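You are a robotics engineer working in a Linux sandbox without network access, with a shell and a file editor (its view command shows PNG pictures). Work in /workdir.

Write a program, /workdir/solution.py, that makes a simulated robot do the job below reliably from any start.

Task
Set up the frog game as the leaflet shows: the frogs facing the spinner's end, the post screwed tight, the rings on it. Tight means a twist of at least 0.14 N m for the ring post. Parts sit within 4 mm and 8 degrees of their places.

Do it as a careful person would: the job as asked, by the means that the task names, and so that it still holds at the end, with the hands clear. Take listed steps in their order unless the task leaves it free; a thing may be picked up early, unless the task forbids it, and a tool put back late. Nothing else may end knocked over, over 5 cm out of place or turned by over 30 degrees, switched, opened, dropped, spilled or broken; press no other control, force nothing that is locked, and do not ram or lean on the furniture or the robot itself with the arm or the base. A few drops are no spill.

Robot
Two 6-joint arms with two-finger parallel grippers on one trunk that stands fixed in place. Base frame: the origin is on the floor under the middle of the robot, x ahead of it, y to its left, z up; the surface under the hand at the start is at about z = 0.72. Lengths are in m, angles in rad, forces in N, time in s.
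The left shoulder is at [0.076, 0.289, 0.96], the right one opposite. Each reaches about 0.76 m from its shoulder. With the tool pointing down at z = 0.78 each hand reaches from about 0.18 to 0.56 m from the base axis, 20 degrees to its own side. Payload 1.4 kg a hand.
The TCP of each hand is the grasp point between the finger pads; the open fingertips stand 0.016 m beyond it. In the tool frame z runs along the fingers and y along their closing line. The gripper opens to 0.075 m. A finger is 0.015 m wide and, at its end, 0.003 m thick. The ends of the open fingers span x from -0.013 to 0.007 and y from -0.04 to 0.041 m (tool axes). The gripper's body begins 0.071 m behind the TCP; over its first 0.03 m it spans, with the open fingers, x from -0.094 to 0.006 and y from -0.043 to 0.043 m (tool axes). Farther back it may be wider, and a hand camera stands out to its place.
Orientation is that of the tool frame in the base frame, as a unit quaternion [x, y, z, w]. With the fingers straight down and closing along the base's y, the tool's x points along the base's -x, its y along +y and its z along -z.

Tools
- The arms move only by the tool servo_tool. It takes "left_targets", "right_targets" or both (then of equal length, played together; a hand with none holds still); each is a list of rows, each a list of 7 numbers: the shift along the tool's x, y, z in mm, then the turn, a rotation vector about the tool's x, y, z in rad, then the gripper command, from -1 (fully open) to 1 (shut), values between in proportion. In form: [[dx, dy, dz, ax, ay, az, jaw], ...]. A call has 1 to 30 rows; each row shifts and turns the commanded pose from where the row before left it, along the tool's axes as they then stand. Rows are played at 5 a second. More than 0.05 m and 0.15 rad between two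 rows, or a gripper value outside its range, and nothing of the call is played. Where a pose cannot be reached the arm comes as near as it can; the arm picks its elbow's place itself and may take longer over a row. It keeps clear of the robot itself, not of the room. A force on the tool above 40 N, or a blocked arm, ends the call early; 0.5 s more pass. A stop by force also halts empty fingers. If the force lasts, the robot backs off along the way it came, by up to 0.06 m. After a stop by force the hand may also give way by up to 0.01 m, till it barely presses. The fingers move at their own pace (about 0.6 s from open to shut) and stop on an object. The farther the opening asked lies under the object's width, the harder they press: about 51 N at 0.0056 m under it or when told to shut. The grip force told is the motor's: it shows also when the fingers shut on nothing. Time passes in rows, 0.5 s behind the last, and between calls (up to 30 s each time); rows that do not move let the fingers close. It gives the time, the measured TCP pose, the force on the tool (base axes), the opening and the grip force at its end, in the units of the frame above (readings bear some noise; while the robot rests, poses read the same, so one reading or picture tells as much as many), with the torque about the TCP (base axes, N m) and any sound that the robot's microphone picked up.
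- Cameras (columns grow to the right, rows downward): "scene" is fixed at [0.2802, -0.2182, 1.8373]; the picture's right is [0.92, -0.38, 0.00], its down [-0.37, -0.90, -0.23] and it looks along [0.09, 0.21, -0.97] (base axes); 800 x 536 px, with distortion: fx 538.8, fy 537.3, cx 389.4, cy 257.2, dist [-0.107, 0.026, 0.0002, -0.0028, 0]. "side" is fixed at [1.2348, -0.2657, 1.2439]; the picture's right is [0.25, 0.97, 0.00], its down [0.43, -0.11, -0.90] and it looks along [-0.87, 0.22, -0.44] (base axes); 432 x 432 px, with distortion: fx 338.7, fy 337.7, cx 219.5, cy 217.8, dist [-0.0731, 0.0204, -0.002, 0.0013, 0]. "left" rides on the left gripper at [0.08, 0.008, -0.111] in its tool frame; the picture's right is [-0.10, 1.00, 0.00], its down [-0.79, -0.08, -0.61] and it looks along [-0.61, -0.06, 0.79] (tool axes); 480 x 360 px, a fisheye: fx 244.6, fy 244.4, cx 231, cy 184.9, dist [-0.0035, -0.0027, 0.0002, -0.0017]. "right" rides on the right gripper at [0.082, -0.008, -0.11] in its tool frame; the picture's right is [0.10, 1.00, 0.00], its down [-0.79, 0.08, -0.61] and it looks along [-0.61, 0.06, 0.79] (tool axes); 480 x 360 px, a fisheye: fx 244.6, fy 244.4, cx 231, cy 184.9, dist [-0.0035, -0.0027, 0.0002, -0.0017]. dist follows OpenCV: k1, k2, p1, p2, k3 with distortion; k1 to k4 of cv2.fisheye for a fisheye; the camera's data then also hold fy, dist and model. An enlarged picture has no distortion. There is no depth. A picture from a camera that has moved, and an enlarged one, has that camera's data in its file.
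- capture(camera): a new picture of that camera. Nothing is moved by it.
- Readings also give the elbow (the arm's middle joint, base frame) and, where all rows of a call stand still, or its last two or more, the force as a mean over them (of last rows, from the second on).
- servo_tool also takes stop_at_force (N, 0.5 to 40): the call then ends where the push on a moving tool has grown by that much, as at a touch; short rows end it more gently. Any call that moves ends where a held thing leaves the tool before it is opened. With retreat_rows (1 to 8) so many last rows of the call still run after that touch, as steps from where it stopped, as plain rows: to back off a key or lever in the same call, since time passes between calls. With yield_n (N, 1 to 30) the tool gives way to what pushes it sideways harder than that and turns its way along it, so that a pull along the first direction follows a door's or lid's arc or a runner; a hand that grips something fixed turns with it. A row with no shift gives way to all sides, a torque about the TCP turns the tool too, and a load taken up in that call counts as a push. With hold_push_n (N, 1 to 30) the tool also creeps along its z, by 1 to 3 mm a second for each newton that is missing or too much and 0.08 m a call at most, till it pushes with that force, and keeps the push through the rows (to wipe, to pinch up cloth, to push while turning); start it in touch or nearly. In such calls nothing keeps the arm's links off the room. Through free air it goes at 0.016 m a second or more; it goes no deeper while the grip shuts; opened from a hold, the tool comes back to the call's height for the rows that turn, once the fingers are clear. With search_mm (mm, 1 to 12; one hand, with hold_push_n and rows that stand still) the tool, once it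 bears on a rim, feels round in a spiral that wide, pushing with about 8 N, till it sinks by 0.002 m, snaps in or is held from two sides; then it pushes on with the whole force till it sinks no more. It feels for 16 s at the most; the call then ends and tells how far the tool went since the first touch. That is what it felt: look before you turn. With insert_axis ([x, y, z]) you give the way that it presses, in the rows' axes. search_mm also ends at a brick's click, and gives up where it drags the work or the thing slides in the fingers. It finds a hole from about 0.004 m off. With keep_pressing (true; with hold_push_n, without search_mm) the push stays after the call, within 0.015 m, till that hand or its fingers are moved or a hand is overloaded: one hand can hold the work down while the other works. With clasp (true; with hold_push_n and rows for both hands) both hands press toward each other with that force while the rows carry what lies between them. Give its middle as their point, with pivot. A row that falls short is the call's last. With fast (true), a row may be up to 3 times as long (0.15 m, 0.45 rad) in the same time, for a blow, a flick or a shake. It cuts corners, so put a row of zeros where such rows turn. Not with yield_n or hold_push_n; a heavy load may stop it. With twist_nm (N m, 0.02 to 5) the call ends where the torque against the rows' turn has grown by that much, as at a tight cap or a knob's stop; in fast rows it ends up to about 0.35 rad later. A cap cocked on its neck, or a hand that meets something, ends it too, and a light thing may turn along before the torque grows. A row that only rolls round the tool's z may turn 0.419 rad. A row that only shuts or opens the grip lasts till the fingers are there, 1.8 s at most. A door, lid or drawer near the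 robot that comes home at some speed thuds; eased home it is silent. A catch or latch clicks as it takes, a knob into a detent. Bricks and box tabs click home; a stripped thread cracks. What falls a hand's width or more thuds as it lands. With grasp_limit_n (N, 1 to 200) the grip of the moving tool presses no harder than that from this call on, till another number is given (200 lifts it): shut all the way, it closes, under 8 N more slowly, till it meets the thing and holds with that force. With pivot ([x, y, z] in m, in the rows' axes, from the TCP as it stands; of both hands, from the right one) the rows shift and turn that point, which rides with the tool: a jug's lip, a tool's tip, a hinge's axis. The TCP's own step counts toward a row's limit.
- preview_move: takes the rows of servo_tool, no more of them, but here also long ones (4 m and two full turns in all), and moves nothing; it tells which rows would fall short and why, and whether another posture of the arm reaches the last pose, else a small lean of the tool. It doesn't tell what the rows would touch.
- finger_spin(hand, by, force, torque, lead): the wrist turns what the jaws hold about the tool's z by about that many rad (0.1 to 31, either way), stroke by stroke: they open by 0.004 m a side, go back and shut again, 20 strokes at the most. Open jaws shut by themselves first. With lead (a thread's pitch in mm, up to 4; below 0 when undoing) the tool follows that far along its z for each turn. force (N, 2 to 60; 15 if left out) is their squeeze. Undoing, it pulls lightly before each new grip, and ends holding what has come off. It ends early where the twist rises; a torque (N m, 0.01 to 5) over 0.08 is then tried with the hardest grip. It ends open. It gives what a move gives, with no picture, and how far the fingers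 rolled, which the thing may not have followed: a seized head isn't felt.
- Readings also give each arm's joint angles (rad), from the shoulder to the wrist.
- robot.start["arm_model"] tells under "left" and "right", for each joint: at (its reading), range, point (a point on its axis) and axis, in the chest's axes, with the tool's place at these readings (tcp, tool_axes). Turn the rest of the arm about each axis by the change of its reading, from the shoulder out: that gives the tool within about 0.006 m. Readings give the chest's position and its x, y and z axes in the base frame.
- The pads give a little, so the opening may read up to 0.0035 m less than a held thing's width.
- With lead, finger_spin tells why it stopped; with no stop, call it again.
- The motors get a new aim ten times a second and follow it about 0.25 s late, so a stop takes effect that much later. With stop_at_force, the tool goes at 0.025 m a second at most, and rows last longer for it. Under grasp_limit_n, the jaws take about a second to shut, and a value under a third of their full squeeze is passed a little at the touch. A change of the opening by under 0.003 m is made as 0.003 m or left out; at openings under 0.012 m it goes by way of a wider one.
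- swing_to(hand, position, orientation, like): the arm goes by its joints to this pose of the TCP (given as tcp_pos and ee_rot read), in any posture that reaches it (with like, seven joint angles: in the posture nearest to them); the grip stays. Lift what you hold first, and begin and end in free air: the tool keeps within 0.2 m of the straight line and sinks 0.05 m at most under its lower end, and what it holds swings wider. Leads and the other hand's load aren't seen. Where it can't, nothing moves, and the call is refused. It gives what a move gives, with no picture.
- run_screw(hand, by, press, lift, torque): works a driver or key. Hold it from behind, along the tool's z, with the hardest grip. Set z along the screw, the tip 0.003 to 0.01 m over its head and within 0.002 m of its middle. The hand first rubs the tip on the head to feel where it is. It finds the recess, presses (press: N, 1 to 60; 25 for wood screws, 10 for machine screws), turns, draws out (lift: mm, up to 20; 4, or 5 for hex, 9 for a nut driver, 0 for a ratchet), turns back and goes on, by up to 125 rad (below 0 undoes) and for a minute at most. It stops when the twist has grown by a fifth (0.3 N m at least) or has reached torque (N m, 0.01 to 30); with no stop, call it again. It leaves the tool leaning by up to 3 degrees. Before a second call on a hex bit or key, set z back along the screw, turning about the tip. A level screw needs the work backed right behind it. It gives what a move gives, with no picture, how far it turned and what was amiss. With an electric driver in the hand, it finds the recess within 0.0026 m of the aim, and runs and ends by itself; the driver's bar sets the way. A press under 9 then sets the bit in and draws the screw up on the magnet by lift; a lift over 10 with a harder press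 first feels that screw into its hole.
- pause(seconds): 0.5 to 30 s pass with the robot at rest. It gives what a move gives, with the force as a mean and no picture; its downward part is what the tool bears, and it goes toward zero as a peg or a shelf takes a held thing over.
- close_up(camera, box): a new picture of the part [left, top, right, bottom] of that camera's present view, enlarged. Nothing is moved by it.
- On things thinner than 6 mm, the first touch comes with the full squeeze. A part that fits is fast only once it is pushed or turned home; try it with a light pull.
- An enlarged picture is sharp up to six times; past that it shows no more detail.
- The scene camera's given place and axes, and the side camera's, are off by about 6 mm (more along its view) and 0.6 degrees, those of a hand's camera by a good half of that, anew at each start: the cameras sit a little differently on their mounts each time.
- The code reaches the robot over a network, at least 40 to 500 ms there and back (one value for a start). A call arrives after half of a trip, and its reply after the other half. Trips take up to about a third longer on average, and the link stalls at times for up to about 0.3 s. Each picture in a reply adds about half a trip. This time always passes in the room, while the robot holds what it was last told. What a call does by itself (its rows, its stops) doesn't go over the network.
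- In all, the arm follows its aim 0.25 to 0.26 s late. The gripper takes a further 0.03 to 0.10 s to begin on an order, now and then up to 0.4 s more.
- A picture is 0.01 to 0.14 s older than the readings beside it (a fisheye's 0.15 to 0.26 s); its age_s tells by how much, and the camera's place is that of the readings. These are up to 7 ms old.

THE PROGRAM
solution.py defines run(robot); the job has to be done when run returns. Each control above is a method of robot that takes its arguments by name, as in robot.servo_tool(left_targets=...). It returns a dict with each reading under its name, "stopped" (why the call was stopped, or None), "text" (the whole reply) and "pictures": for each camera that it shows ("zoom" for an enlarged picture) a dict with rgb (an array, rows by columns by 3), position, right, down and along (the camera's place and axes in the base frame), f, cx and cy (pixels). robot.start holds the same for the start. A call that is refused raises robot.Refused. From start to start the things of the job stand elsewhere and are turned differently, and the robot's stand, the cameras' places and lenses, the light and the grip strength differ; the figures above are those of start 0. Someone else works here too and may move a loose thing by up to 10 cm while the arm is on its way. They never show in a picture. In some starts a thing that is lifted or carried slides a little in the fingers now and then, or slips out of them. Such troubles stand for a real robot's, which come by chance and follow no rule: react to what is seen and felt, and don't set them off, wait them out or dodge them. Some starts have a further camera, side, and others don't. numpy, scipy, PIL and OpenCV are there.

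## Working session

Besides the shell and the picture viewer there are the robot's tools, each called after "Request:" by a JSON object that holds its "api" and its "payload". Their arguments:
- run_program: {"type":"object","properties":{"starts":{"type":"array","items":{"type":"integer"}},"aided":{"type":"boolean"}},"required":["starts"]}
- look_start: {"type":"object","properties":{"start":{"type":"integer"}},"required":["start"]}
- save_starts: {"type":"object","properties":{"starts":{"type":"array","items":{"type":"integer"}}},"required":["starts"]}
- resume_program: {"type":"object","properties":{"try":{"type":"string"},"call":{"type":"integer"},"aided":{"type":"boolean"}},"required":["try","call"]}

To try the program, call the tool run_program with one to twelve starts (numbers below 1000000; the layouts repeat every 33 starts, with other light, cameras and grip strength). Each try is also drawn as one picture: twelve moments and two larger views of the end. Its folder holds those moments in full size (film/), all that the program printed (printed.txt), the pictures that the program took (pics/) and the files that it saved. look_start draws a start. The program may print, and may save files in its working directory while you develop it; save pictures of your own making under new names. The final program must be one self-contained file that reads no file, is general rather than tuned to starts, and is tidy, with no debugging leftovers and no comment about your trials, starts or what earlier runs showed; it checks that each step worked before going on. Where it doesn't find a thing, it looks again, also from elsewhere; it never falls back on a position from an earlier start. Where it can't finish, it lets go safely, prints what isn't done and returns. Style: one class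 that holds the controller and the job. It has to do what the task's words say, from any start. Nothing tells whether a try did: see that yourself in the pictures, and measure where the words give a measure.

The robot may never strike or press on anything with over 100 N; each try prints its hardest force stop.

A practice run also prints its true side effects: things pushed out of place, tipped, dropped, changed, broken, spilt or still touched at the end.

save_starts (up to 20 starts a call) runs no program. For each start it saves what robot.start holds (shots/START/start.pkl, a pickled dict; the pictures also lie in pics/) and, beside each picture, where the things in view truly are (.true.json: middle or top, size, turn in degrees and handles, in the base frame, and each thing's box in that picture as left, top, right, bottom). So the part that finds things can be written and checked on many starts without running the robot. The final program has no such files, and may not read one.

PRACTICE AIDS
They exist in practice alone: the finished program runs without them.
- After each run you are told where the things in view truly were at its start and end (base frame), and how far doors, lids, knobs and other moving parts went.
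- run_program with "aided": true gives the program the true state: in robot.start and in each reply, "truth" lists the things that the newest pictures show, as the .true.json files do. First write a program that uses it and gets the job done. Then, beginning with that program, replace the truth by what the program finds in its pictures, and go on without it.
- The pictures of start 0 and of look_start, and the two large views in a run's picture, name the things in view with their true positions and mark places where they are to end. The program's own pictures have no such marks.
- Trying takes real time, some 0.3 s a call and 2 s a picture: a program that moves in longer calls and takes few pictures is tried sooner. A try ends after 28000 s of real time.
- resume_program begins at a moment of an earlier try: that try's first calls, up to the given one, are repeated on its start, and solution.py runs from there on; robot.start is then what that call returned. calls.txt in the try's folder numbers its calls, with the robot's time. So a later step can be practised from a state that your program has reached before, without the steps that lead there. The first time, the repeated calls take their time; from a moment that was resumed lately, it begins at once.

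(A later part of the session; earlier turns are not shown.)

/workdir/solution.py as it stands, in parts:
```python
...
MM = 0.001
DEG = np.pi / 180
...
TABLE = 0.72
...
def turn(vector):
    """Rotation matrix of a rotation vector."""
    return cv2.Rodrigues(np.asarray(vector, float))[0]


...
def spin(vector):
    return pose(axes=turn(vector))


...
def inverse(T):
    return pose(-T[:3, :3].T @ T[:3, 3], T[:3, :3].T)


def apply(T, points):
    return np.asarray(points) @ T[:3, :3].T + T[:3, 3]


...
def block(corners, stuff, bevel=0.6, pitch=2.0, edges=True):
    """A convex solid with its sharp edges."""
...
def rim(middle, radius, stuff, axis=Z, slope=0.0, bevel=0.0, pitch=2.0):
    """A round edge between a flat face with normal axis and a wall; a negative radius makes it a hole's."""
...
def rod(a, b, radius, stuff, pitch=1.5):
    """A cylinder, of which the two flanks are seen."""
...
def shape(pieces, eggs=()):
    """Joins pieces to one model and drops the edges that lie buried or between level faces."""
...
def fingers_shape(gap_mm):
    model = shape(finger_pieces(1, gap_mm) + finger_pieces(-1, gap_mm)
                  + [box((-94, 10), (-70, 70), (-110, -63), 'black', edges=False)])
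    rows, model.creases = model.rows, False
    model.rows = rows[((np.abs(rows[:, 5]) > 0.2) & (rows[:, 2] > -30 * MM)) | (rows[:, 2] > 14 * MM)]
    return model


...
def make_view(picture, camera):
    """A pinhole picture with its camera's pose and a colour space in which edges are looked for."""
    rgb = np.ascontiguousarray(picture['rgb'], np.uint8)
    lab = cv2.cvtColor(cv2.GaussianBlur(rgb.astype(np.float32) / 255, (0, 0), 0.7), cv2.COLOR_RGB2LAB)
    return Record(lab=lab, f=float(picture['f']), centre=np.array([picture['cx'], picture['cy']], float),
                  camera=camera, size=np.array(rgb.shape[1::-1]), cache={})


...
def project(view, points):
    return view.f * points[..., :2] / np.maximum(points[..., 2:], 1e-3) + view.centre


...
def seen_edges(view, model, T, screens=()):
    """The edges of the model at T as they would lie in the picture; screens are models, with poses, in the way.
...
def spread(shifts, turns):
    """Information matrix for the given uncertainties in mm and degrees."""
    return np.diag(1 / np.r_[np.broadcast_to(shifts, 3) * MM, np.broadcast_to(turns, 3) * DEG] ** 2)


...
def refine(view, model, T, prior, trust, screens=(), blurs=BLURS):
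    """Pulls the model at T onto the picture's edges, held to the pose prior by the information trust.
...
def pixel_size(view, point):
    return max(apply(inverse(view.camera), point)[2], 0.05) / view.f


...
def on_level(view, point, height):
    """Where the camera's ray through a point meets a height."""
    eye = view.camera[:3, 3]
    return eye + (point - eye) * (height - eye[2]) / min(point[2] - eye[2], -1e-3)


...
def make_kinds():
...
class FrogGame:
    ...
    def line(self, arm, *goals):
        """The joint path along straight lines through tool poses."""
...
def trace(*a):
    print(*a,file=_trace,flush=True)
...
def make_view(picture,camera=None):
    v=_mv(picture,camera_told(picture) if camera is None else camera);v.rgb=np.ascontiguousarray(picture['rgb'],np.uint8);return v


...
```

```bash
cd /workdir && grep -n -i -A12 "plan spinner" runs/058_start37/trace.txt | cut -c1-170 | head -120; cat src/f_control.py
```

```text
272:[402 772s] plan spinner hand=right cost=2.16 rest=False tilt=30.0 rough=False
273-[404 777s] locate spinner sup=0.95 n=181 sh=1.00 off=[-6.52  0.56 -0.46 -0.42  0.19 -0.25]
274-[406 780s] at grip index=3 closing=0.0 miss=[ 0.55  0.32 -0.62  0.1   0.09 -0.08]
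275-[407 782s] shut width=52.8 force=53.1 miss=[ 0.18 -0.74 -0.46  0.29 -0.14  0.03]
276-[410 788s] held spinner sup=0.92 n=174 sh=0.92 off=[ 0.11 -6.71  4.56 -1.91 -0.04 -0.07] slid=True
277-[410 788s] locate deck sup=0.90 n=862 sh=0.64 off=[ 1.83 -0.32 -0.42  0.07 -0.51 -0.03]
278-[414 793s] over     off=[-0.05  0.37 21.91  0.06  0.14  0.21]
279-[415 795s] landed   off=[-0.76  1.82 15.75  0.89  0.43 -0.12]
280-[416 801s] jiggled  off=[-1.59 -1.26 16.    0.06  0.39  0.08]
281-[417 802s] home     off=[-0.72  1.3  14.94  0.77  0.34 -0.17]
282-[421 807s] held spinner sup=0.80 n=177 sh=0.93 off=[ 0.1  -1.05  0.51  0.1  -0.1  -0.03] slid=False
283-[421 807s] locate deck sup=0.90 n=885 sh=0.65 off=[-0.79  0.44 -0.22  0.12 -0.42  0.09]
284-[423 809s] over     off=[-0.01 -0.17 22.3  -0.07 -0.18  0.1 ]
class FrogGame:
    """The controller and the job."""

    def __init__(self, robot):
        self.robot = robot
        self.kinds = make_kinds()
        self.lenses = robot.start['pictures']
        self.scene = camera_told(self.lenses['scene'])
        self.arms = [self.make_arm(hand) for hand in HANDS]
        self.things = []
        self.reply = self.tray = self.deck = self.home = self.mat = None
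        self.plate = relief(trunk_shape(), np.eye(4))
        self.guard = height_maps([relief(trunk_shape(), shift(x=-2 * MM, z=10 * MM))], 0.0)
        self.read(robot.start)
        for arm in self.arms:
            self.resync(arm)

    # ------------------------------------------------------------ the arms

    def make_arm(self, hand):
        """The state of an arm. Its joints are commanded to their aim plus bias (sag), slack (friction) and load."""
        mount = inverse(pose_read(self.robot.start, hand)) @ camera_told(self.lenses[hand])
        return Record(hand=hand, body=hand_points(hand), mount=mount, mount_support=0.0, offsets=np.zeros(6),
                      base=np.eye(4), bias=np.zeros(6), slack=np.zeros(6), load=np.zeros(6), opening=OPEN, held=None,
                      parked=False, failures=0)

    def read(self, reply):
        self.reply = reply
        for arm in self.arms:
            if arm.hand + '_tcp_pos' in reply:
                arm.q = ((joints_read(reply, arm.hand) + arm_joints(arm.hand, pose_read(reply, arm.hand))[0]) / 2
                         - BACKLASH * np.clip((arm.slack + arm.load) / PLAY, -1, 1))
                arm.width, arm.twist = reply[arm.hand + '_gripper_width'], reply[arm.hand + '_moment'][2]
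        return reply

    def resync(self, arm):
        """Takes the arm's command to stand where the arm is."""
        arm.aim, arm.slack, arm.load, arm.push = arm.q, np.zeros(6), np.zeros(6), np.zeros(6)
        arm.command = arm_chain(arm.hand, arm.q + arm.bias)[0]

    def tool(self, arm, q=None):
        """The true pose of the tool, as far as the arm is calibrated."""
        return arm.base @ arm_chain(arm.hand, (arm.q if q is None else q) + arm.offsets)[0]

    def joints(self, arm, T):
        return arm_joints(arm.hand, inverse(arm.base) @ T, arm.offsets)

    def rows(self, arm, aims, loads, openings):
        """Rows that take the joints through aims, leading by their friction and by the loads they are to bear."""
        rows = []
        for q, load, opening in zip(aims, loads, openings):
            arm.slack = np.clip(arm.slack + 10 * (q + load - arm.aim - arm.load), -PLAY, PLAY)
            command = arm_chain(arm.hand, q + arm.bias + arm.slack + load)[0]
            start, count = arm.command, max(1, int(np.ceil(row_length(arm.command, command) / 1.1)))
            for k in range(count):
                step = gap(arm.command, blend(start, command, (k + 1) / count))
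                arm.command = nudge(arm.command, step)
                rows.append([float(v) for v in (*step[:3] / MM, *step[3:], np.clip(1 - 2 * opening / OPEN, -1, 1))])
            arm.aim, arm.load, arm.opening = q, load, opening
        return rows

    def play(self, arm, aims, loads=None, openings=None):
        loads = np.zeros((len(aims), 6)) if loads is None else loads
        openings = np.broadcast_to(arm.opening if openings is None else openings, len(aims))
        self.send(arm, self.rows(arm, aims, loads, openings))

    def send(self, arm, rows):
        arm.parked = False
        for first in range(0, len(rows), 30):
            reply = self.read(self.robot.servo_tool(**{arm.hand + '_targets': rows[first:first + 30]}))
            if reply['stopped'] or 'out of reach' in reply['text']:
                outward = unit((self.tool(arm)[:3, 3] - arm_base(arm.hand)) * (1, 1, 0))
                self.anchor(arm, 0.03 * outward * ("robot's body" in reply['text']))
                raise RuntimeError(f"the {arm.hand} arm was stopped: {reply['stopped'] or 'out of reach'}")
        if self.slipped(arm):
            raise RuntimeError(f'the {arm.held.kind.name} has slipped')

    def anchor(self, arm, step):
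        """Commands an arm outright to where it is, or to a step from there, so that its command is known again."""
        self.resync(arm)
        goal = pose(step) @ arm.command
        with contextlib.suppress(self.robot.Refused):
            self.read(self.robot.swing_to(hand=arm.hand, position=goal[:3, 3].tolist(),
                                          orientation=Rotation.from_matrix(goal[:3, :3]).as_quat().tolist(),
                                          like=list(self.reply[arm.hand + '_joint angles'])))
            arm.aim, arm.command = arm.q, goal

    def slipped(self, arm):
        return arm.held is not None and arm.opening == 0 and arm.width < arm.least_width

    def learn(self, arm):
        """After a move through free air: puts what the joints missed down to their load, unless it is too much."""
        off = (self.tool(arm) - self.tool(arm, arm.aim))[:3, 3]
        if off[2] > 0.015 or np.linalg.norm(off) > 0.028:
            self.anchor(arm, np.maximum(0.025 * unit(off), (-1, -1, 0.01)))
            raise RuntimeError(f'the {arm.hand} hand has met something')
        miss = arm.aim - arm.q
        bias = np.clip(arm.bias + miss - 0.7 * np.clip(miss, -0.005, 0.005), -0.06, 0.06)
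        arm.slack = np.clip(arm.slack + miss - (bias - arm.bias), -PLAY, PLAY)
        arm.aim, arm.bias = arm.q, bias

    def follow(self, arm, path, speed=1.0, opening=None, free=True):
        """Moves along a path of joint angles from the present aim on; speed is in longest rows, for all or each."""
        path = np.array([arm.aim, *path])
        tools = [arm_chain(arm.hand, q)[0] for q in path]
        way = np.cumsum(np.r_[0, np.array([row_length(a, b) + 1e-9 for a, b in zip(tools, tools[1:])]) / speed])
        ends = paced(way[-1])
        self.play(arm, np.array([np.interp(ends, way, column) for column in path.T]).T, openings=opening)
        if free:
            self.learn(arm)

    def line(self, arm, *goals):
        """The joint path along straight lines through tool poses."""
        tools, start = [], self.tool(arm, arm.aim)
        for goal in goals:
            count = int(3 * row_length(start, goal)) + 1
            tools += [pose(start[:3, 3] + (goal - start)[:3, 3] * share, blend(start, goal, share)[:3, :3])
                      for share in np.arange(1, count + 1) / count]
            start = goal
        path, room = self.joints(arm, np.array(tools))
        if room.min() < -0.04:
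            raise RuntimeError(f'the {arm.hand} arm cannot reach along its way')
        return path

    def glide(self, arm, *goals, **how):
        self.follow(arm, self.line(arm, *goals), **how)

    def settle(self, arm, goal, within):
        """Brings the tool to a pose in free air, to within so many metres."""
        for _ in range(4):
            miss = gap(self.tool(arm), goal)
            if np.linalg.norm(miss[:3]) + 0.04 * np.linalg.norm(miss[3:]) < within:
                return
            self.glide(arm, goal, speed=0.5)

    def jaws(self, arm, opening):
        arm.opening = opening
        self.send(arm, [[0.0] * 6 + [float(1 - 2 * opening / OPEN)]])

    def press(self, arm, *stages):
        """Takes the held part through stages: a pose, the wrench that it is to exert there, and a count of rows."""
        aims, loads = [], []
        start, back = self.tool(arm, arm.aim) @ arm.grip, inverse(arm.grip)
        for goal, push, count in stages:
            push = np.kron(np.eye(2), goal[:3, :3]) @ push
            for share in np.arange(1, count + 1) / count:
                T = blend(start, goal, share)
                aims.append(self.joints(arm, T @ back)[0])
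                slopes = arm_slopes(arm.hand, aims[-1] + arm.offsets, apply(inverse(arm.base), T[:3, 3]))
                loads.append(slopes.T @ (arm.push + share * (push - arm.push)) / STIFFNESS)
            start, arm.push = goal, push
        self.play(arm, aims, loads)

    def give(self, arm, tool, point):
        """How far a point that rides on the tool yields for each newton (base axes)."""
        slopes = arm_slopes(arm.hand, self.joints(arm, tool)[0] + arm.offsets, apply(inverse(arm.base), point))[:3]
        return slopes / STIFFNESS @ slopes.T

    def relax(self, arm, opening=None):
        """Takes all push off the arm where it stands, and then sets its jaws."""
        arm.aim, arm.slack, arm.load, arm.push = arm.q, np.zeros(6), np.zeros(6), np.zeros(6)
        self.play(arm, [arm.q] * 2, openings=[arm.opening, arm.opening if opening is None else opening])

    def maps(self, without=(), more=()):
        """Height maps of all that stands or last stood on the table, of the robot's own trunk and of more reliefs."""
        for thing in self.standing(without):
            if thing.relief is None or np.abs(gap(thing.relief[0], thing.T)).max() > 0.001:
                thing.relief = thing.T, relief(thing.kind.model, thing.T)
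        last_seen = [thing for thing in self.missing() if thing.relief]
        return height_maps([self.plate, *more] + [thing.relief[1] for thing in self.standing(without) + last_seen])

    def clearance(self, arm, tools, maps, openings=None, load=None):
        """The least room under the hand at each tool pose, for each berth; load are more points that ride along.

        The robot guards its trunk by its readings, so near the trunk the hand also needs room where it is read to be.
        """
        openings = np.broadcast_to(arm.opening if openings is None else openings, len(tools))
        points, margin = arm.body.points + arm.body.opening * openings[:, None, None], arm.body.margin
        if load is not None:
            points = np.concatenate([points, np.broadcast_to(load, (len(tools), *load.shape))], 1)
            margin = np.r_[margin, np.zeros(len(load))]
        placed = points @ tools[:, :3, :3].transpose(0, 2, 1) + tools[:, None, :3, 3]
        room = (headroom(maps, placed) - margin).min(-1)
        near = np.flatnonzero(((placed[..., 0] < 0.2) & (placed[..., 2] < 0.92)).any(1) & (room[0] > 0))
        for k, q in zip(near, self.joints(arm, tools[near])[0]):
            as_read = apply(arm_chain(arm.hand, q)[0], points[k])
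            room[:, k] = np.minimum(room[:, k], headroom(self.guard, as_read).min(-1))
        return room

    def travel(self, arm, goal, opening=None):
        """Takes the tool to a far pose: up out of the things, over them by the joints, and down."""
        maps = self.maps()
        load = apply(arm.grip, arm.held.kind.skin) if arm.held else None
        widest = max(arm.opening, opening or 0)

        def room_along(path):
            return self.clearance(arm, np.array([self.tool(arm, q) for q in path]), maps, widest, load)[2]

        def detours(q):
            """Free ways to stay at q, or to lift or unfold the arm from there."""
            low, high = np.minimum(JOINT_LOW + (0, 0.1, 0.45, 0, 0, 0), q), np.maximum(JOINT_HIGH - 0.1, q)
            ways = [np.linspace(q, np.clip(q + count * np.array(step), low, high), count + 1) for count in (2, 4, 8, 14)
                    for step in ((0, -0.035, 0, 0.035, 0, 0), (0, 0, -0.04, 0.04, 0, 0))]
            return [q[None]] + [way for way in ways for room in [room_along(way)] if room.min() >= min(room[0], 0.012)]

        def ascents(T):
            """Ways from a tool pose straight up, just out of the things or higher, and then on by a detour."""
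            path, room = self.joints(arm, np.array([shift(z=z) @ T for z in np.arange(0, 0.2, 0.008)]))
            top = np.argmax(np.r_[room[1:], -1] < min(room[0], 0.03))
            out = np.argmax(np.r_[room_along(path)[:top], 1] > 0.015)
            return [np.r_[path[:end], way] for end in {out, (2 * out + top) // 3, (out + 2 * top) // 3, top}
                    for way in detours(path[end])]

        best, path = -np.inf, None
        pairs = itertools.product(ascents(self.tool(arm, arm.aim)), ascents(goal))
        for up, down in sorted(pairs, key=lambda pair: sum(map(len, pair))):
            steps = np.arange(int(np.abs(down[-1] - up[-1]).max() / 0.04) + 4)
            over = np.linspace(up[-1], down[-1], len(steps))
            spare = (room_along(over) - np.minimum(0.012 + 0.012 * np.minimum(steps, steps[::-1]), 0.03)).min()
            if spare > best:
                best, path = spare, np.r_[up, over, down[::-1]]
            if spare >= 0:
                break
        if best < 0: self.note('tight way', spare=best / MM)
        self.follow(arm, path, np.interp(room_along(path), (0.005, 0.03), (0.4, 1.0)), opening)

    def park(self, arm):
        if not arm.parked:
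            side = SIDE[arm.hand]
            self.travel(arm, pose((0.15, 0.53 * side, 1.02), turn(Z * side * 1.2) @ turn(-Y * 0.3) @ DOWN))
            arm.parked = True

    def take_over(self, arm):
        """Makes way for an arm."""
        for other in self.arms:
            if other is not arm:
                self.park(other)
```

```bash
cd /workdir && for d in runs/0{37,38,39,4,5}*; do awk -v d=$d '/plan spinner/{on=1} /checkpoint/{on=0} on&&/locate spinner|held spinner|inspect|other|shut/{print d, $0}' $d/trace.txt | cut -c6-170; done | head -150
```

```text
037_start0 [505 981s] locate spinner sup=0.85 n=177 sh=1.00 off=[-1.52 -2.26 -7.22  1.53  0.05  0.98]
037_start0 [512 991s] shut width=52.9 miss=[-1.58  0.04 -1.76 -0.15  0.06  0.02]
037_start0 [515 997s] held spinner sup=0.90 n=150 sh=0.95 off=[-0.43  1.3  -1.58  0.67 -0.11  0.15] slid=False
037_start0 [523 1009s] inspect tight sup=0.88 n=131 sh=0.83 off=[-0.45  1.4  -0.43 75.87  0.05 -0.03]
037_start0 [523 1009s] inspect free sup=0.93 n=118 sh=0.75 off=[-0.59  4.93 -5.63 -4.81  0.69  0.5 ]
038_start1 [391 804s] locate spinner sup=0.90 n=162 sh=1.00 off=[-5.17 -8.94 -2.05 -0.4   0.13  0.08]
038_start1 [398 814s] shut width=52.6 force=59.8 miss=[-0.11 -1.48 -1.72  0.29  0.31 -0.17]
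038_start1 [401 821s] held spinner sup=0.90 n=165 sh=0.91 off=[-0.14 -0.69  1.9   1.03 -1.32  0.97] slid=False
038_start1 [410 835s] inspect sup=0.90 n=159 sh=0.83 off=[-0.11  1.64 -0.63 75.56 -0.18  0.  ]
038_start1 [410 835s]   other sup=0.90 n=158 sh=0.83 off=[-0.15  2.06 -0.99 76.08 -0.46 -0.03] z=0.45 astray=False
039_start2 [478 952s] locate spinner sup=0.93 n=185 sh=1.00 off=[-5.86  1.13 -1.81  0.46  0.32  0.24]
039_start2 [485 962s] shut width=52.8 force=54.8 miss=[ 0.83 -1.74 -1.7  -0.19 -0.11 -0.04]
039_start2 [488 970s] held spinner sup=0.77 n=168 sh=0.91 off=[-0.07 -5.78  0.44  3.46 -0.76 -0.06] slid=True
039_start2 [490 974s] held spinner sup=0.86 n=149 sh=0.90 off=[ 0.09 -2.1   0.26 -0.19  0.17 -0.02] slid=False
039_start2 [500 993s] held spinner sup=0.66 n=149 sh=0.90 off=[ 0.02  1.47 -0.35 -0.23 -0.96 -0.  ] slid=False
039_start2 [506 1003s] inspect sup=0.96 n=161 sh=0.82 off=[-1.53  1.09  0.42 14.89 -0.19 -0.26]
039_start2 [506 1003s]   other sup=0.96 n=163 sh=0.83 off=[-1.58  1.65  0.32 14.75 -0.21 -0.37] z=[1.17 1.58 0.48] astray=False
048_start3 [422 893s] locate spinner sup=0.88 n=162 sh=1.00 off=[ 0.93 -0.35 -0.79 -0.3   0.28  0.06]
048_start3 [425 898s] shut width=52.6 force=52.5 miss=[-0.16  1.01  0.   -0.02  0.01 -0.38]
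048_start3 [428 906s] held spinner sup=0.93 n=156 sh=0.90 off=[-0.15 -0.47  0.43  0.81  0.37 -0.3 ] slid=False
048_start3 [434 915s] inspect sup=0.91 n=158 sh=0.83 off=[ 1.61  1.36 -0.22 75.91 -0.52 -0.59]
048_start3 [434 915s]   other sup=0.92 n=155 sh=0.82 off=[ 1.6   1.39 -0.14 76.77 -1.25 -0.73] z=[1.67 1.63 0.23] astray=False
049_start12 [465 1027s] locate spinner sup=0.93 n=192 sh=1.00 off=[-4.52 -3.88  2.89 -0.89  0.44  1.97]
049_start12 [472 1038s] shut width=52.6 force=58.9 miss=[-0.11 -1.91 -0.27  0.17  0.11 -0.  ]
049_start12 [475 1045s] held spinner sup=0.85 n=172 sh=0.91 off=[-0.1  -7.21  2.86  2.89 -0.3   0.2 ] slid=True
049_start12 [477 1050s] held spinner sup=0.78 n=172 sh=0.91 off=[-0.01  1.12 -1.21  0.04  0.11 -0.07] slid=False
049_start12 [484 1062s] inspect sup=0.84 n=154 sh=0.82 off=[ 1.72  2.35 -0.1  76.    0.34  0.2 ]
049_start12 [484 1062s]   other sup=0.85 n=157 sh=0.83 off=[ 2.04 -3.07  3.33 74.42 -0.07  0.51] z=[2.45 1.8  0.14] astray=False
050_start13 [439 956s] locate spinner sup=0.87 n=198 sh=1.00 off=[ 2.53  5.87 -1.82  1.1   0.07 -0.47]
050_start13 [443 963s] shut width=52.6 force=53.6 miss=[-0.59 -0.52  0.13 -0.11  0.23  0.03]
050_start13 [446 971s] held spinner sup=0.86 n=174 sh=0.92 off=[-0.04 -0.49  0.31  0.11 -0.16 -0.06] slid=False
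050_start13 [448 974s] held spinner sup=0.86 n=174 sh=0.92 off=[-0.03 -0.4   0.31 -0.01 -0.11 -0.  ] slid=False
050_start13 [455 984s] inspect sup=0.81 n=164 sh=0.84 off=[ 1.33 -3.47  0.67 -0.32  0.14  0.12]
050_start13 [455 984s]   other sup=0.80 n=164 sh=0.84 off=[ 1.37 -3.86  0.55 -0.68  0.26  0.1 ] z=[3.57 1.2  0.76] astray=False
051_start14 [469 1005s] locate spinner sup=0.90 n=183 sh=1.00 off=[-3.97 -3.97 -1.53 -0.81  0.25  1.06]
051_start14 [476 1014s] shut width=52.8 force=53.4 miss=[-1.25 -1.36 -0.26  0.3  -0.15 -0.18]
051_start14 [479 1021s] held spinner sup=0.95 n=175 sh=0.92 off=[-0.22  0.19  0.3   0.99 -0.   -0.09] slid=False
051_start14 [489 1034s] inspect sup=0.93 n=148 sh=0.81 off=[ 0.91  1.32  0.25 -1.66  0.33 -0.6 ]
051_start14 [489 1034s]   other sup=0.94 n=153 sh=0.82 off=[ 0.85  1.1   0.25 -3.03  0.07 -1.  ] z=[1.51 1.05 0.41] astray=False
052_start15 [452 935s] locate spinner sup=0.90 n=194 sh=1.00 off=[-1.9  -1.26 -1.06 -0.1  -0.66  0.13]
052_start15 [457 942s] shut width=52.8 force=57.1 miss=[-1.37 -1.68 -0.7   0.42  0.21 -0.63]
052_start15 [460 950s] held spinner sup=0.84 n=172 sh=0.91 off=[-0.22  0.15  1.6   0.13  0.6  -0.14] slid=False
052_start15 [466 959s] inspect sup=0.90 n=154 sh=0.82 off=[-0.53  0.13  1.16 75.14 -0.23 -0.09]
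052_start15 [466 959s]   other sup=0.92 n=154 sh=0.82 off=[-0.42 -2.97  3.   74.69 -0.64  0.13] z=[0.19 0.55 1.21] astray=False
053_start16 [446 936s] locate spinner sup=0.97 n=183 sh=1.00 off=[ 0.9  -0.16 -0.94 -0.24  0.34 -0.15]
053_start16 [450 942s] shut width=52.7 force=52.7 miss=[-1.15  0.2   0.28 -0.17 -0.42  0.04]
053_start16 [453 948s] held spinner sup=0.87 n=176 sh=0.92 off=[-0.18 -0.96  0.75 -0.13 -0.32 -0.02] slid=False
053_start16 [462 961s] inspect sup=0.94 n=146 sh=0.81 off=[ 0.91  1.2   0.26  0.06  0.17 -0.56]
053_start16 [462 961s]   other sup=0.94 n=147 sh=0.81 off=[ 0.92  1.1   0.34  0.02  0.13 -0.72] z=[1.45 0.92 0.34] astray=False
054_start17 [37 113s] locate spinner sup=0.77 n=224 sh=1.00 off=[-5.08 -3.8   1.94 -0.18  1.14  0.01]
054_start17 [40 118s] shut width=19.2 force=50.0 miss=[ 1.31  0.7   0.32 -0.01  0.12  0.09]
054_start17 [54 145s] shut width=5.2 force=50.2 miss=[ 1.53 -0.68  0.16  0.07  0.28 -0.01]
054_start17 [84 208s] inspect sup=1.00 n=228 sh=0.90 off=[ 0.51  0.13 -0.01 -0.13 -0.26  0.17]
054_start17 [84 208s]   other sup=0.85 n=229 sh=0.90 off=[-3.42  3.51  5.47 -0.99 -0.88  0.6 ] z=[0.52 0.41 0.42] astray=False
054_start17 [492 1073s] locate spinner sup=0.87 n=138 sh=0.63 off=[ 0.16 -0.34  0.52  0.46  0.45 -0.05]
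054_start17 [495 1079s] shut width=33.3 force=49.1 miss=[-1.75 -2.07  0.19 -0.01 -0.39 -0.04]
054_start17 [498 1085s] held spinner sup=0.72 n=195 sh=0.87 off=[-4.31 -6.27 -0.6  -3.6   4.36  1.21] slid=True
054_start17 [505 1104s] locate spinner sup=0.92 n=174 sh=1.00 off=[ 2.41 10.76 -0.11  0.3  -0.25  9.93]
054_start17 [507 1107s] locate spinner sup=0.90 n=162 sh=1.00 off=[-1.54  0.64 -1.05  0.32 -0.06  0.9 ]
054_start17 [514 1118s] shut width=52.9 force=50.1 miss=[-2.2  -0.9  -0.84  0.3  -0.45  0.11]
054_start17 [517 1124s] held spinner sup=0.87 n=165 sh=0.91 off=[ 0.27 -0.75  1.31  1.17 -0.17  0.07] slid=False
054_start17 [527 1139s] inspect sup=0.96 n=158 sh=0.83 off=[ 0.22  1.29 -0.4  76.    0.35  0.16]
054_start17 [527 1139s]   other sup=0.95 n=155 sh=0.83 off=[ 0.26  1.78 -0.85 76.35  1.36  0.2 ] z=[1.43 0.21 0.47] astray=False
056_start18 [381 738s] locate spinner sup=0.92 n=196 sh=1.00 off=[ 1.38  1.32  2.88 -0.25  0.78 -0.68]
056_start18 [388 746s] shut width=52.7 force=55.1 miss=[-1.88 -0.29 -0.37 -0.16 -0.03 -0.03]
056_start18 [391 754s] held spinner sup=0.89 n=172 sh=0.91 off=[-0.17 -1.68  1.76 -0.03 -0.01 -0.07] slid=False
056_start18 [393 756s] held spinner sup=0.87 n=172 sh=0.91 off=[-0.11 -1.3   1.46 -0.52  0.06  0.04] slid=False
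056_start18 [400 764s] inspect sup=0.94 n=116 sh=0.72 off=[-1.63  1.28 -0.26 13.74 -0.07 -0.14]
056_start18 [400 764s]   other sup=0.95 n=117 sh=0.72 off=[-1.65  1.35 -0.37 13.   -0.23 -0.37] z=[1.38 1.61 0.28] astray=False
057_start19 [432 830s] locate spinner sup=0.91 n=182 sh=1.00 off=[ 3.62 -2.2   0.03 -0.44  0.41  0.13]
057_start19 [438 837s] shut width=52.7 force=55.7 miss=[-0.79  0.04 -0.27 -0.06 -0.12 -0.06]
057_start19 [441 844s] held spinner sup=0.86 n=174 sh=0.92 off=[-0.24 -1.37  0.65  1.25  0.29 -0.24] slid=False
057_start19 [443 846s] held spinner sup=0.88 n=174 sh=0.92 off=[-0.24 -1.04  0.41  1.21  0.24 -0.12] slid=False
057_start19 [452 857s] inspect sup=0.92 n=156 sh=0.82 off=[-0.62  1.53 -0.31 75.66 -0.44 -0.44]
057_start19 [452 857s]   other sup=0.94 n=157 sh=0.82 off=[-0.61  1.56 -0.13 77.06 -0.86 -0.65] z=[1.79 0.62 0.34] astray=False
057_start20 [378 737s] locate spinner sup=0.00 n=197 sh=1.00 off=[-0.   -0.27  0.11 -0.   -0.   -0.02]
057_start20 [381 743s] locate spinner sup=0.09 n=231 sh=1.00 off=[ 6.36 45.42  0.02 -0.4  -0.05 23.72]
057_start20 [383 750s] locate spinner sup=0.94 n=189 sh=1.00 off=[ 0.43 -3.74  1.27  0.3   0.53 -0.48]
057_start20 [387 755s] shut width=52.8 force=58.4 miss=[-1.51  1.8  -0.93 -0.17 -0.01 -0.34]
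057_start20 [390 763s] held spinner sup=0.86 n=166 sh=0.91 off=[-0.11 -1.62  2.13 -0.6   0.77 -0.06] slid=False
057_start20 [400 775s] inspect sup=0.93 n=164 sh=0.84 off=[ 1.77  1.26  0.04  1.56 -0.07 -0.37]
057_start20 [400 775s]   other sup=0.91 n=164 sh=0.84 off=[1.85 0.59 0.5  4.06 0.02 0.04] z=[1.24 1.91 0.08] astray=False
058_start35 [406 844s] locate spinner sup=0.93 n=184 sh=1.00 off=[-4.95  1.87 -1.39  0.62  0.44 -0.14]
058_start35 [413 854s] shut width=52.8 force=54.8 miss=[ 0.69  0.37 -1.32 -0.06  0.26 -0.03]
058_start35 [416 865s] held spinner sup=0.70 n=169 sh=0.91 off=[ 0.67 -0.62  1.    0.71 -0.04  0.03] slid=False
058_start35 [423 875s] inspect sup=0.93 n=158 sh=0.82 off=[ 0.59  1.35  0.45 14.81 -0.12 -0.45]
058_start35 [423 875s]   other sup=0.95 n=158 sh=0.82 off=[ 0.56  1.98  0.26 14.1  -0.44 -1.  ] z=[1.59 0.53 0.47] astray=False
058_start37 [404 777s] locate spinner sup=0.95 n=181 sh=1.00 off=[-6.52  0.56 -0.46 -0.42  0.19 -0.25]
058_start37 [407 782s] shut width=52.8 force=53.1 miss=[ 0.18 -0.74 -0.46  0.29 -0.14  0.03]
058_start37 [410 788s] held spinner sup=0.92 n=174 sh=0.92 off=[ 0.11 -6.71  4.56 -1.91 -0.04 -0.07] slid=True
058_start37 [421 807s] held spinner sup=0.80 n=177 sh=0.93 off=[ 0.1  -1.05  0.51  0.1  -0.1  -0.03] slid=False
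058_start37 [429 822s] inspect sup=0.62 n=153 sh=0.85 off=[ 1.77 -1.04  3.01  0.36 -0.05  0.19]
058_start37 [429 822s]   other sup=0.57 n=162 sh=0.88 off=[ 1.89 -3.87  5.13  0.87  0.61  1.25] z=[1.04 1.81 3.04] astray=False
058_start38 [57 125s] locate spinner sup=0.26 n=186 sh=0.95 off=[15.89 -6.23 -0.58  1.91 -0.01  0.81]
058_start38 [65 150s] shut width=5.0 force=54.9 miss=[-0.82 -0.03  0.37  0.23 -0.14 -0.25]
058_start38 [79 178s] inspect sup=1.00 n=227 sh=0.89 off=[-0.35 -0.27 -0.32 -0.16 -0.33  0.21]
058_start38 [79 178s]   other sup=1.00 n=227 sh=0.89 off=[-0.31 -0.36 -0.44 -0.13 -0.43  0.29] z=[0.43 0.56 0.85] astray=False
058_start38 [432 926s] locate spinner sup=0.27 n=224 sh=1.00 off=[11.6   0.97 -0.27  1.66 -0.57 -0.45]
058_start38 [435 930s] locate spinner sup=0.40 n=228 sh=1.00 off=[ 9.07  3.84  0.72  0.87 -0.22 -0.36]
058_start38 [437 936s] locate spinner sup=0.23 n=188 sh=1.00 off=[ 2.04 -1.12 -1.15  1.17  0.41  5.62]
058_start38 [440 941s] locate spinner sup=0.55 n=194 sh=1.00 off=[-25.94   1.27  -1.02  -0.65   0.23   4.32]
058_start38 [442 945s] locate spinner sup=0.19 n=189 sh=0.96 off=[12.97 -7.32 -0.4   0.86  0.01  1.4 ]
058_start38 [445 950s] locate spinner sup=0.46 n=178 sh=1.00 off=[-19.19   0.35   0.09   0.1    0.02   6.44]
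058_start38 [450 964s] locate spinner sup=0.27 n=221 sh=1.00 off=[-1.37 -2.43  1.07  0.56 -0.19  0.59]
058_start39 [450 894s] locate spinner sup=0.94 n=162 sh=1.00 off=[-0.23  0.14 -1.8  -0.54  0.3   0.41]
058_start39 [457 903s] shut width=52.6 force=56.9 miss=[-2.02  0.27 -0.05  0.02 -0.44  0.03]
058_start39 [460 909s] held spinner sup=0.86 n=167 sh=0.91 off=[ 0.1   1.71  1.46  1.07  0.22 -0.12] slid=False
058_start39 [466 918s] inspect sup=0.95 n=128 sh=0.79 off=[ 0.42  2.06 -0.35 -2.27  0.13 -0.09]
058_start39 [466 918s]   other sup=0.96 n=128 sh=0.79 off=[ 0.44  2.04 -0.58 -4.1   0.76  0.54] z=[2.07 0.58 0.39] astray=False
```

```bash
cd /workdir && cat > w/crop.py <<'E'
import sys;sys.path[:0]=['/workdir/w','/workdir']
import pickle,cv2,numpy as np
import solution as S
K=S.make_kinds()
def load(f):
    d=pickle.load(open(f'/workdir/runs/{f}.pkl','rb'))
    v=S.make_view(dict(rgb=d['rgb'],f=d['f'],cx=d['centre'][0],cy=d['centre'][1]),d['camera']);v.d=d;return v
def crop(v,model,T,scr=(),size=480,half=0.04,draw=True):
    c=S.project(v,S.apply(S.inverse(v.camera)@T,(model.low+model.high)/2));r=half/S.pixel_size(v,T[:3,3]);s=size/(2*r)
    M=np.float32([[s,0,size/2-s*c[0]],[0,s,size/2-s*c[1]]]);im=cv2.warpAffine(v.rgb[...,::-1],M,(size,size),flags=cv2.INTER_CUBIC)
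    if draw:
        e=S.seen_edges(v,model,T,scr)
        for uv,n,k in zip(e.uv,e.normal,e.kind):
            q=M@np.r_[uv,1];t=n[::-1]*[1,-1]*1.2
            cv2.line(im,tuple(np.round((q-t)*16).astype(int)),tuple(np.round((q+t)*16).astype(int)),(255,0,255) if k else (255,255,0),1,cv2.LINE_AA,4)
    return im
E
cat > w/s1.py <<'E'
from crop import *
ims=[]
for f in ['058_start37/v0404','049_start12/v0465','053_start16/v0446','057_start19/v0432']:
    v=load(f);T=v.d['T'];ims.append(np.r_[crop(v,K['spinner'].model,T,draw=False,half=0.034),crop(v,K['spinner'].model,T,half=0.034)])
cv2.imwrite('/workdir/w/m.png',np.concatenate(ims,1))
E
cd w && python3 s1.py
```

```text
(no output)
```

View /workdir/w/m.png

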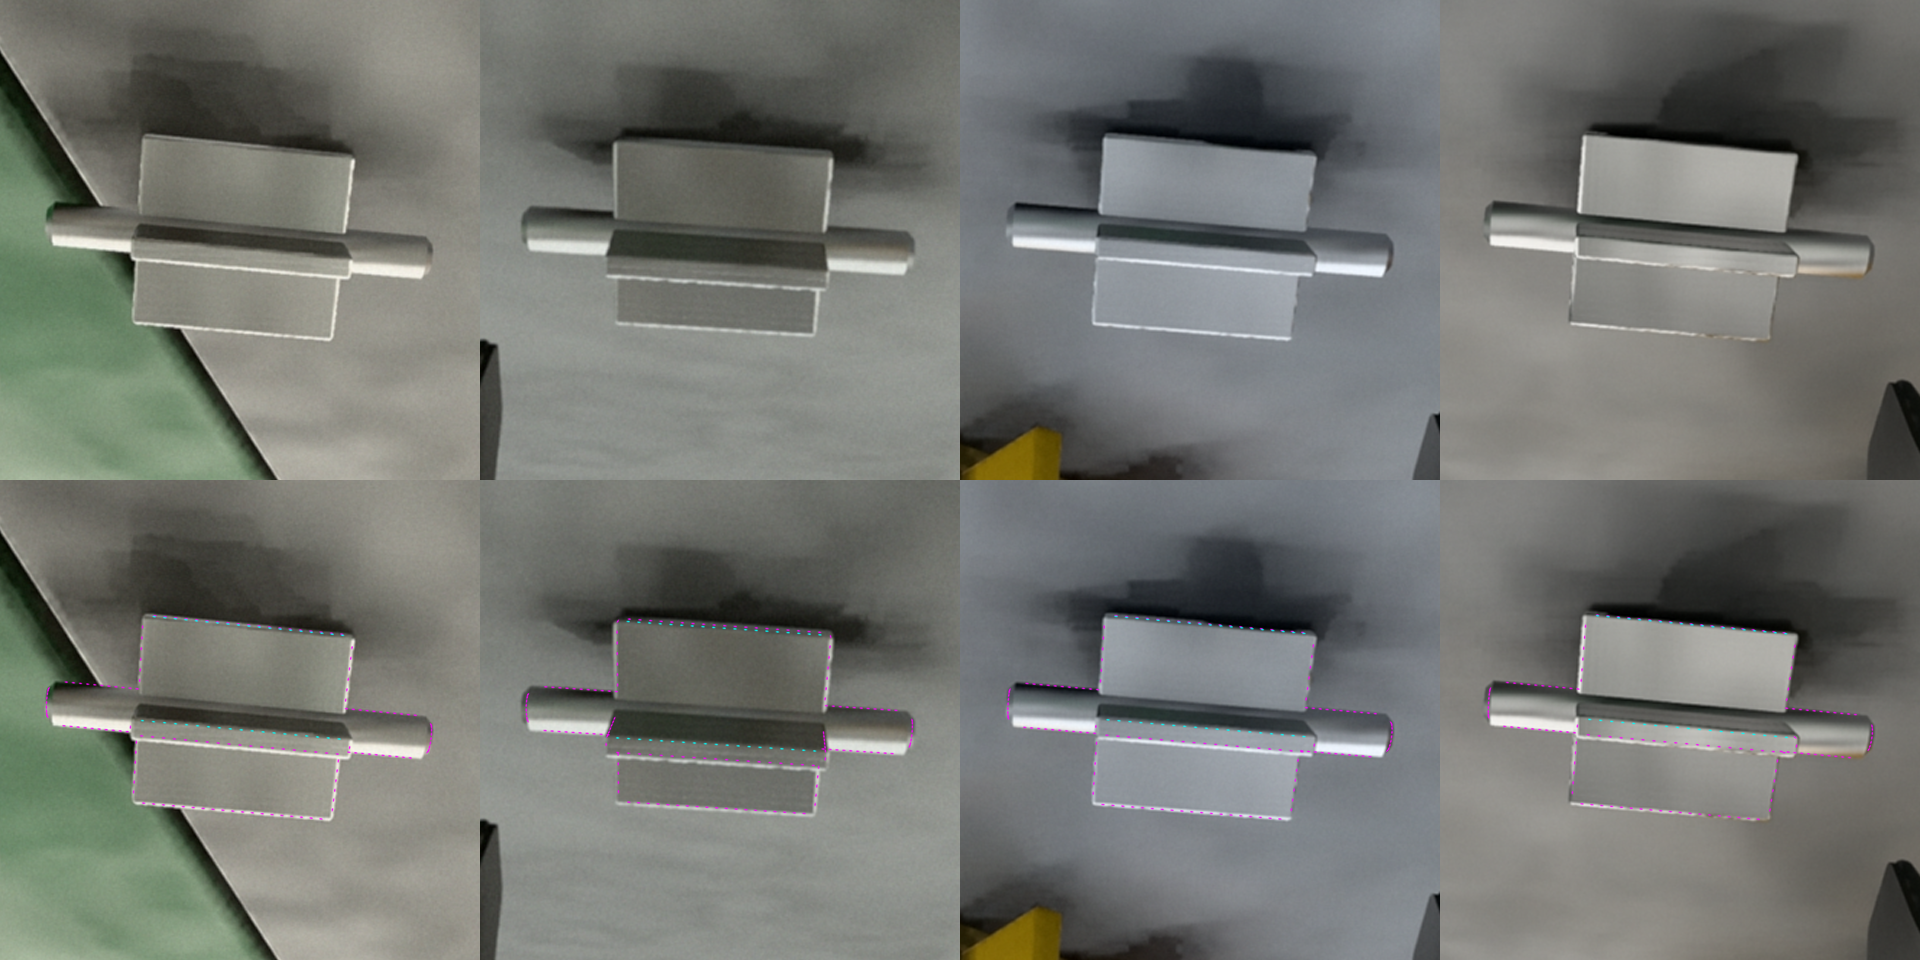

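```bash
cd /workdir && python3 - <<'E'
import json,glob
for f in sorted(glob.glob('shots/*/pics/000_scene.true.json'))[:3]:
    d=json.load(open(f))
    L=d if isinstance(d,list) else d.get('things',d)
    for t in (L if isinstance(L,list) else L.values()):
        if 'spin' in json.dumps(t):print(t)
E
grep -i spinner runs/058_start39/*.txt | grep -v trace | head; ls runs/058_start39 | grep -v '^v0\|^ck_'
```

```text
{'name': 'paddle spinner', 'centre': [0.341, -0.357, 0.73], 'size': [0.054, 0.021, 0.021], 'yaw': -96.0, 'tilt': 0, 'foot_top_z': [0.72, 0.741], 'box': [438, 426, 454, 453]}
{'name': 'paddle spinner', 'centre': [0.404, -0.356, 0.73], 'size': [0.054, 0.021, 0.021], 'yaw': -172.0, 'tilt': 0, 'foot_top_z': [0.72, 0.741], 'box': [521, 194, 530, 201]}
{'name': 'paddle spinner', 'centre': [0.471, -0.192, 0.73], 'size': [0.054, 0.021, 0.021], 'yaw': -122.0, 'tilt': 0, 'foot_top_z': [0.72, 0.741], 'box': [437, 220, 462, 232]}
calls.txt
film
film.png
log.pkl
pics
printed.txt
solution.py
trace.txt
```

```bash
cd /workdir && cat > w/s2.py <<'E'
from crop import *
ims=[]
for f in ['058_start37/v0410','049_start12/v0475','053_start16/v0462','057_start19/v0452']:
    v=load(f);T=[T for n,T in v.d['things'] if n=='spinner'][0];ims.append(np.r_[crop(v,K['spinner'].model,T,draw=False,half=0.034),crop(v,K['spinner'].model,T,half=0.034)])
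cv2.imwrite('/workdir/w/m.png',np.concatenate(ims,1))
E
cd w && python3 s2.py
```

```text
(no output)
```

View /workdir/w/m.png

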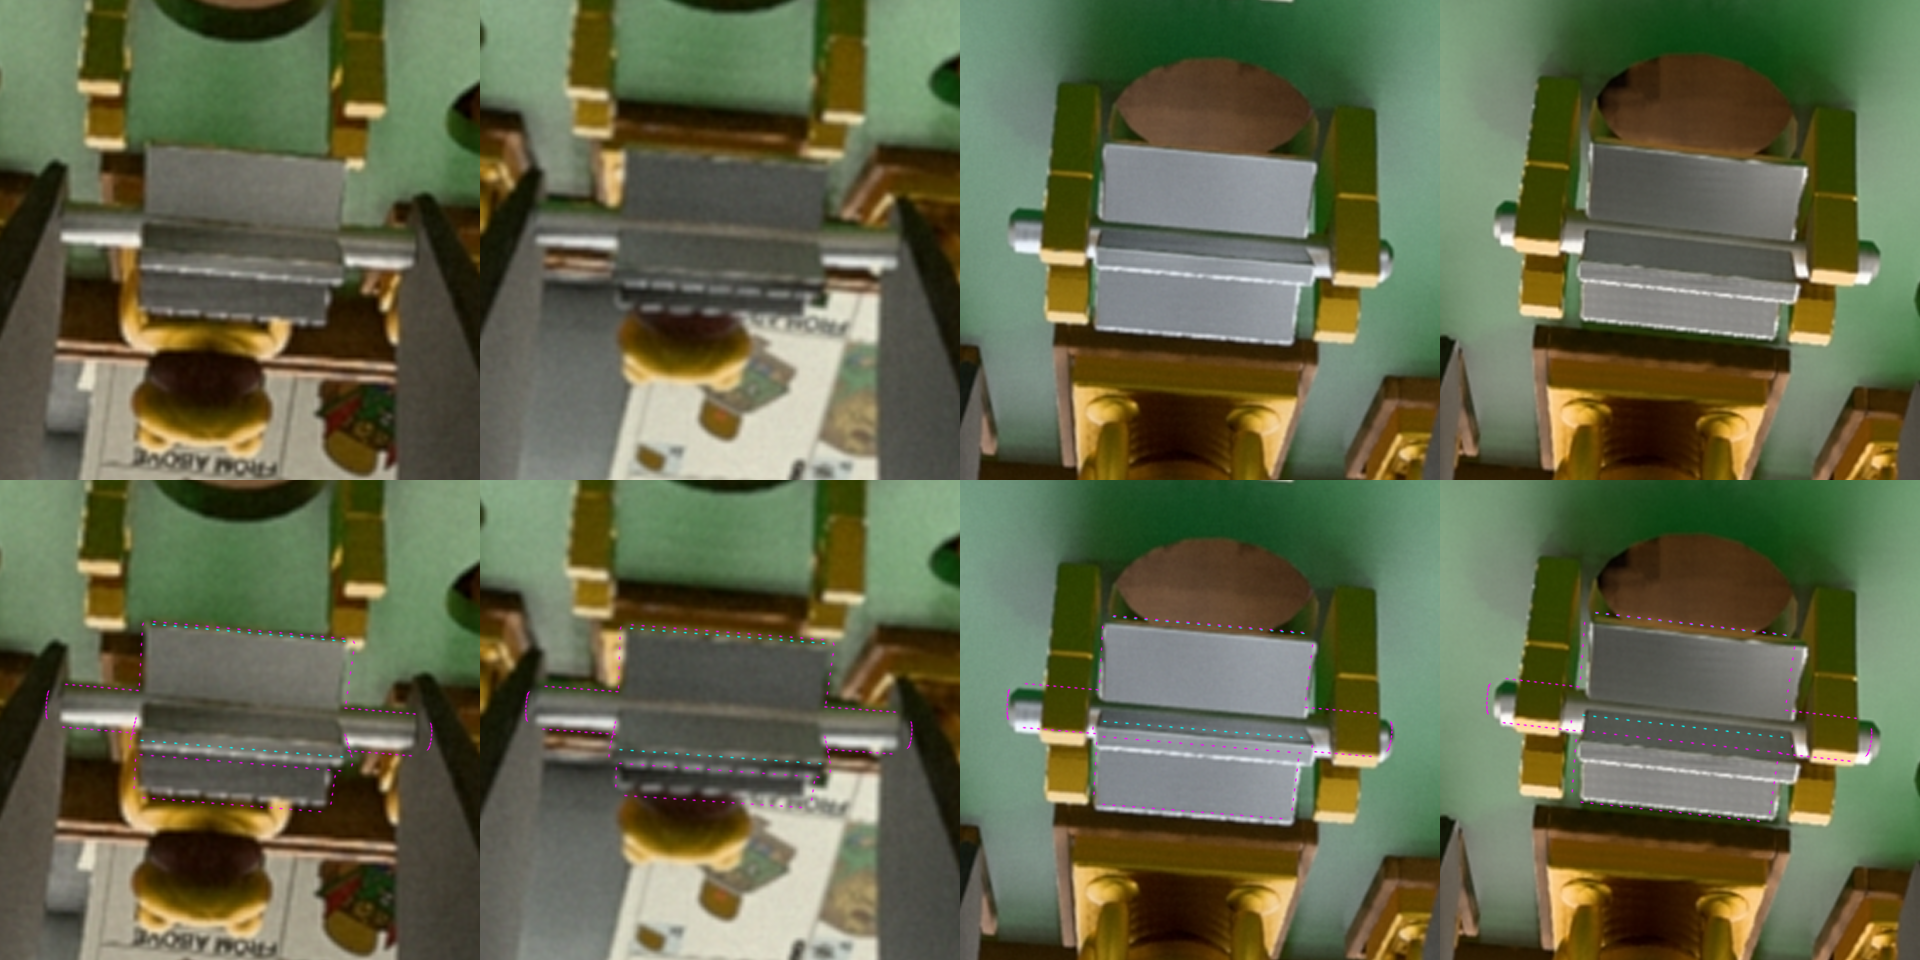

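```bash
cd /workdir && cat > w/s3.py <<'E'
from crop import *
from solution import *
import re,glob
from multiprocessing import Pool
def fn(l,w,t,r=3,b=0.4):
    paddle = np.array(list(itertools.product((-l,l), (-w,w), (-t,t))))
    return shape([rod(-26 * X, 26 * X, r, 'steel', pitch=1)]
                 + [rim(s * 27 * X, 2, 'steel', axis=s * X, slope=1, pitch=0.6) for s in (1, -1)]
                 + [block(paddle @ turn(X * s * 45 * DEG), 'steel', bevel=b, pitch=1.5) for s in (1, -1)])
V=[]
for d in sorted(glob.glob('/workdir/runs/0[45]*')):
    on=0
    for l in open(d+'/trace.txt'):
        if 'plan spinner' in l:on=1
        if 'checkpoint' in l:on=0
        m=re.match(r'\[(\d+) \S+ (locate spinner|held spinner|inspect) sup=(\S+)',l)
        if on and m and float(m[3])>0.7 and int(m[1])>300 and 'start38' not in d:V.append((d.split('/')[-1]+f'/v{int(m[1]):04d}',m[2]))
def one(a):
    f,tag=a;v=load(f)
    T=v.d['T'] if tag!='held spinner' else [T for n,T in v.d['things'] if n=='spinner'][0]
    scr=[(K[nm].model,U) for nm,U in v.d['things'] if nm!='spinner' and tag!='held spinner']
    for tool,w in v.d['arms'].values():
        if np.linalg.norm(tool[:3,3]-v.camera[:3,3])<0.2:scr.append((fingers_shape(round(w/MM*2)/2),tool))
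    o=[]
    for p in P:
        m=fn(*p)
        fit=max((refine(v,m,U,U,spread(12,6),scr,(3,2,1.3,0.8,0.8)) for a in(-6,0,6) for U in [T@spin(X*a*DEG)]),key=lambda f:f.support)
        if tag=='locate spinner':ref=on_level(v,fit.T[:3,3],TABLE+0.01025)
        else:ref=T[:3,3]
        o.append((fit.support,(np.linalg.norm(fit.T[:3,3]-v.camera[:3,3])-np.linalg.norm(ref-v.camera[:3,3]))/MM))
    return o
P=[(14.45,13,1,3,0.4),(15,13,1.5,3,0.4),(14.7,13,1.5,3,0.4),(14.45,13,1.5,3,0.4),(14.7,13,1.3,3,0.4),(15,13,1.5,3,0.8),(15,13,1.5,3,0.0),(14.7,13.3,1.3,3,0.4),(14.7,13,1.5,3.2,0.4)]
with Pool(8) as p:R=np.array(p.map(one,V))
tags=np.array([t for f,t in V])
for k,p in enumerate(P):
    print(p,*[f'| {t[:4]} {R[tags==t,k,0].mean():.3f} min {R[tags==t,k,0].min():.2f} d {R[tags==t,k,1].mean():.1f}±{R[tags==t,k,1].std():.1f}' for t in('locate spinner','held spinner','inspect')])
E
cd w && nproc && OMP_NUM_THREADS=1 python3 s3.py
```

```text
2
(14.45, 13, 1, 3, 0.4) | loca 0.916 min 0.87 d 0.4±3.6 | held 0.837 min 0.00 d -0.2±2.8 | insp 0.926 min 0.81 d 0.7±2.1
(15, 13, 1.5, 3, 0.4) | loca 0.905 min 0.84 d 1.8±3.6 | held 0.815 min 0.00 d 1.5±3.5 | insp 0.932 min 0.83 d -0.7±2.4
(14.7, 13, 1.5, 3, 0.4) | loca 0.921 min 0.87 d 0.3±3.4 | held 0.840 min 0.00 d 0.4±3.2 | insp 0.935 min 0.81 d -0.8±2.4
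(14.45, 13, 1.5, 3, 0.4) | loca 0.925 min 0.88 d -0.5±3.5 | held 0.849 min 0.00 d -0.6±3.3 | insp 0.937 min 0.83 d -0.3±2.6
(14.7, 13, 1.3, 3, 0.4) | loca 0.919 min 0.88 d 0.6±3.5 | held 0.832 min 0.00 d 0.8±3.4 | insp 0.928 min 0.82 d -0.7±1.3
(15, 13, 1.5, 3, 0.8) | loca 0.908 min 0.86 d 1.1±3.6 | held 0.813 min 0.00 d 1.4±3.7 | insp 0.933 min 0.80 d -0.8±1.9
(15, 13, 1.5, 3, 0.0) | loca 0.905 min 0.85 d 2.4±3.5 | held 0.801 min 0.00 d 1.8±3.9 | insp 0.929 min 0.83 d -0.4±2.3
(14.7, 13.3, 1.3, 3, 0.4) | loca 0.928 min 0.86 d 2.3±3.7 | held 0.842 min 0.00 d 2.3±3.4 | insp 0.911 min 0.80 d 1.6±2.8
(14.7, 13, 1.5, 3.2, 0.4) | loca 0.924 min 0.89 d -1.1±3.3 | held 0.840 min 0.00 d -0.1±3.4 | insp 0.935 min 0.83 d -0.7±2.7
```

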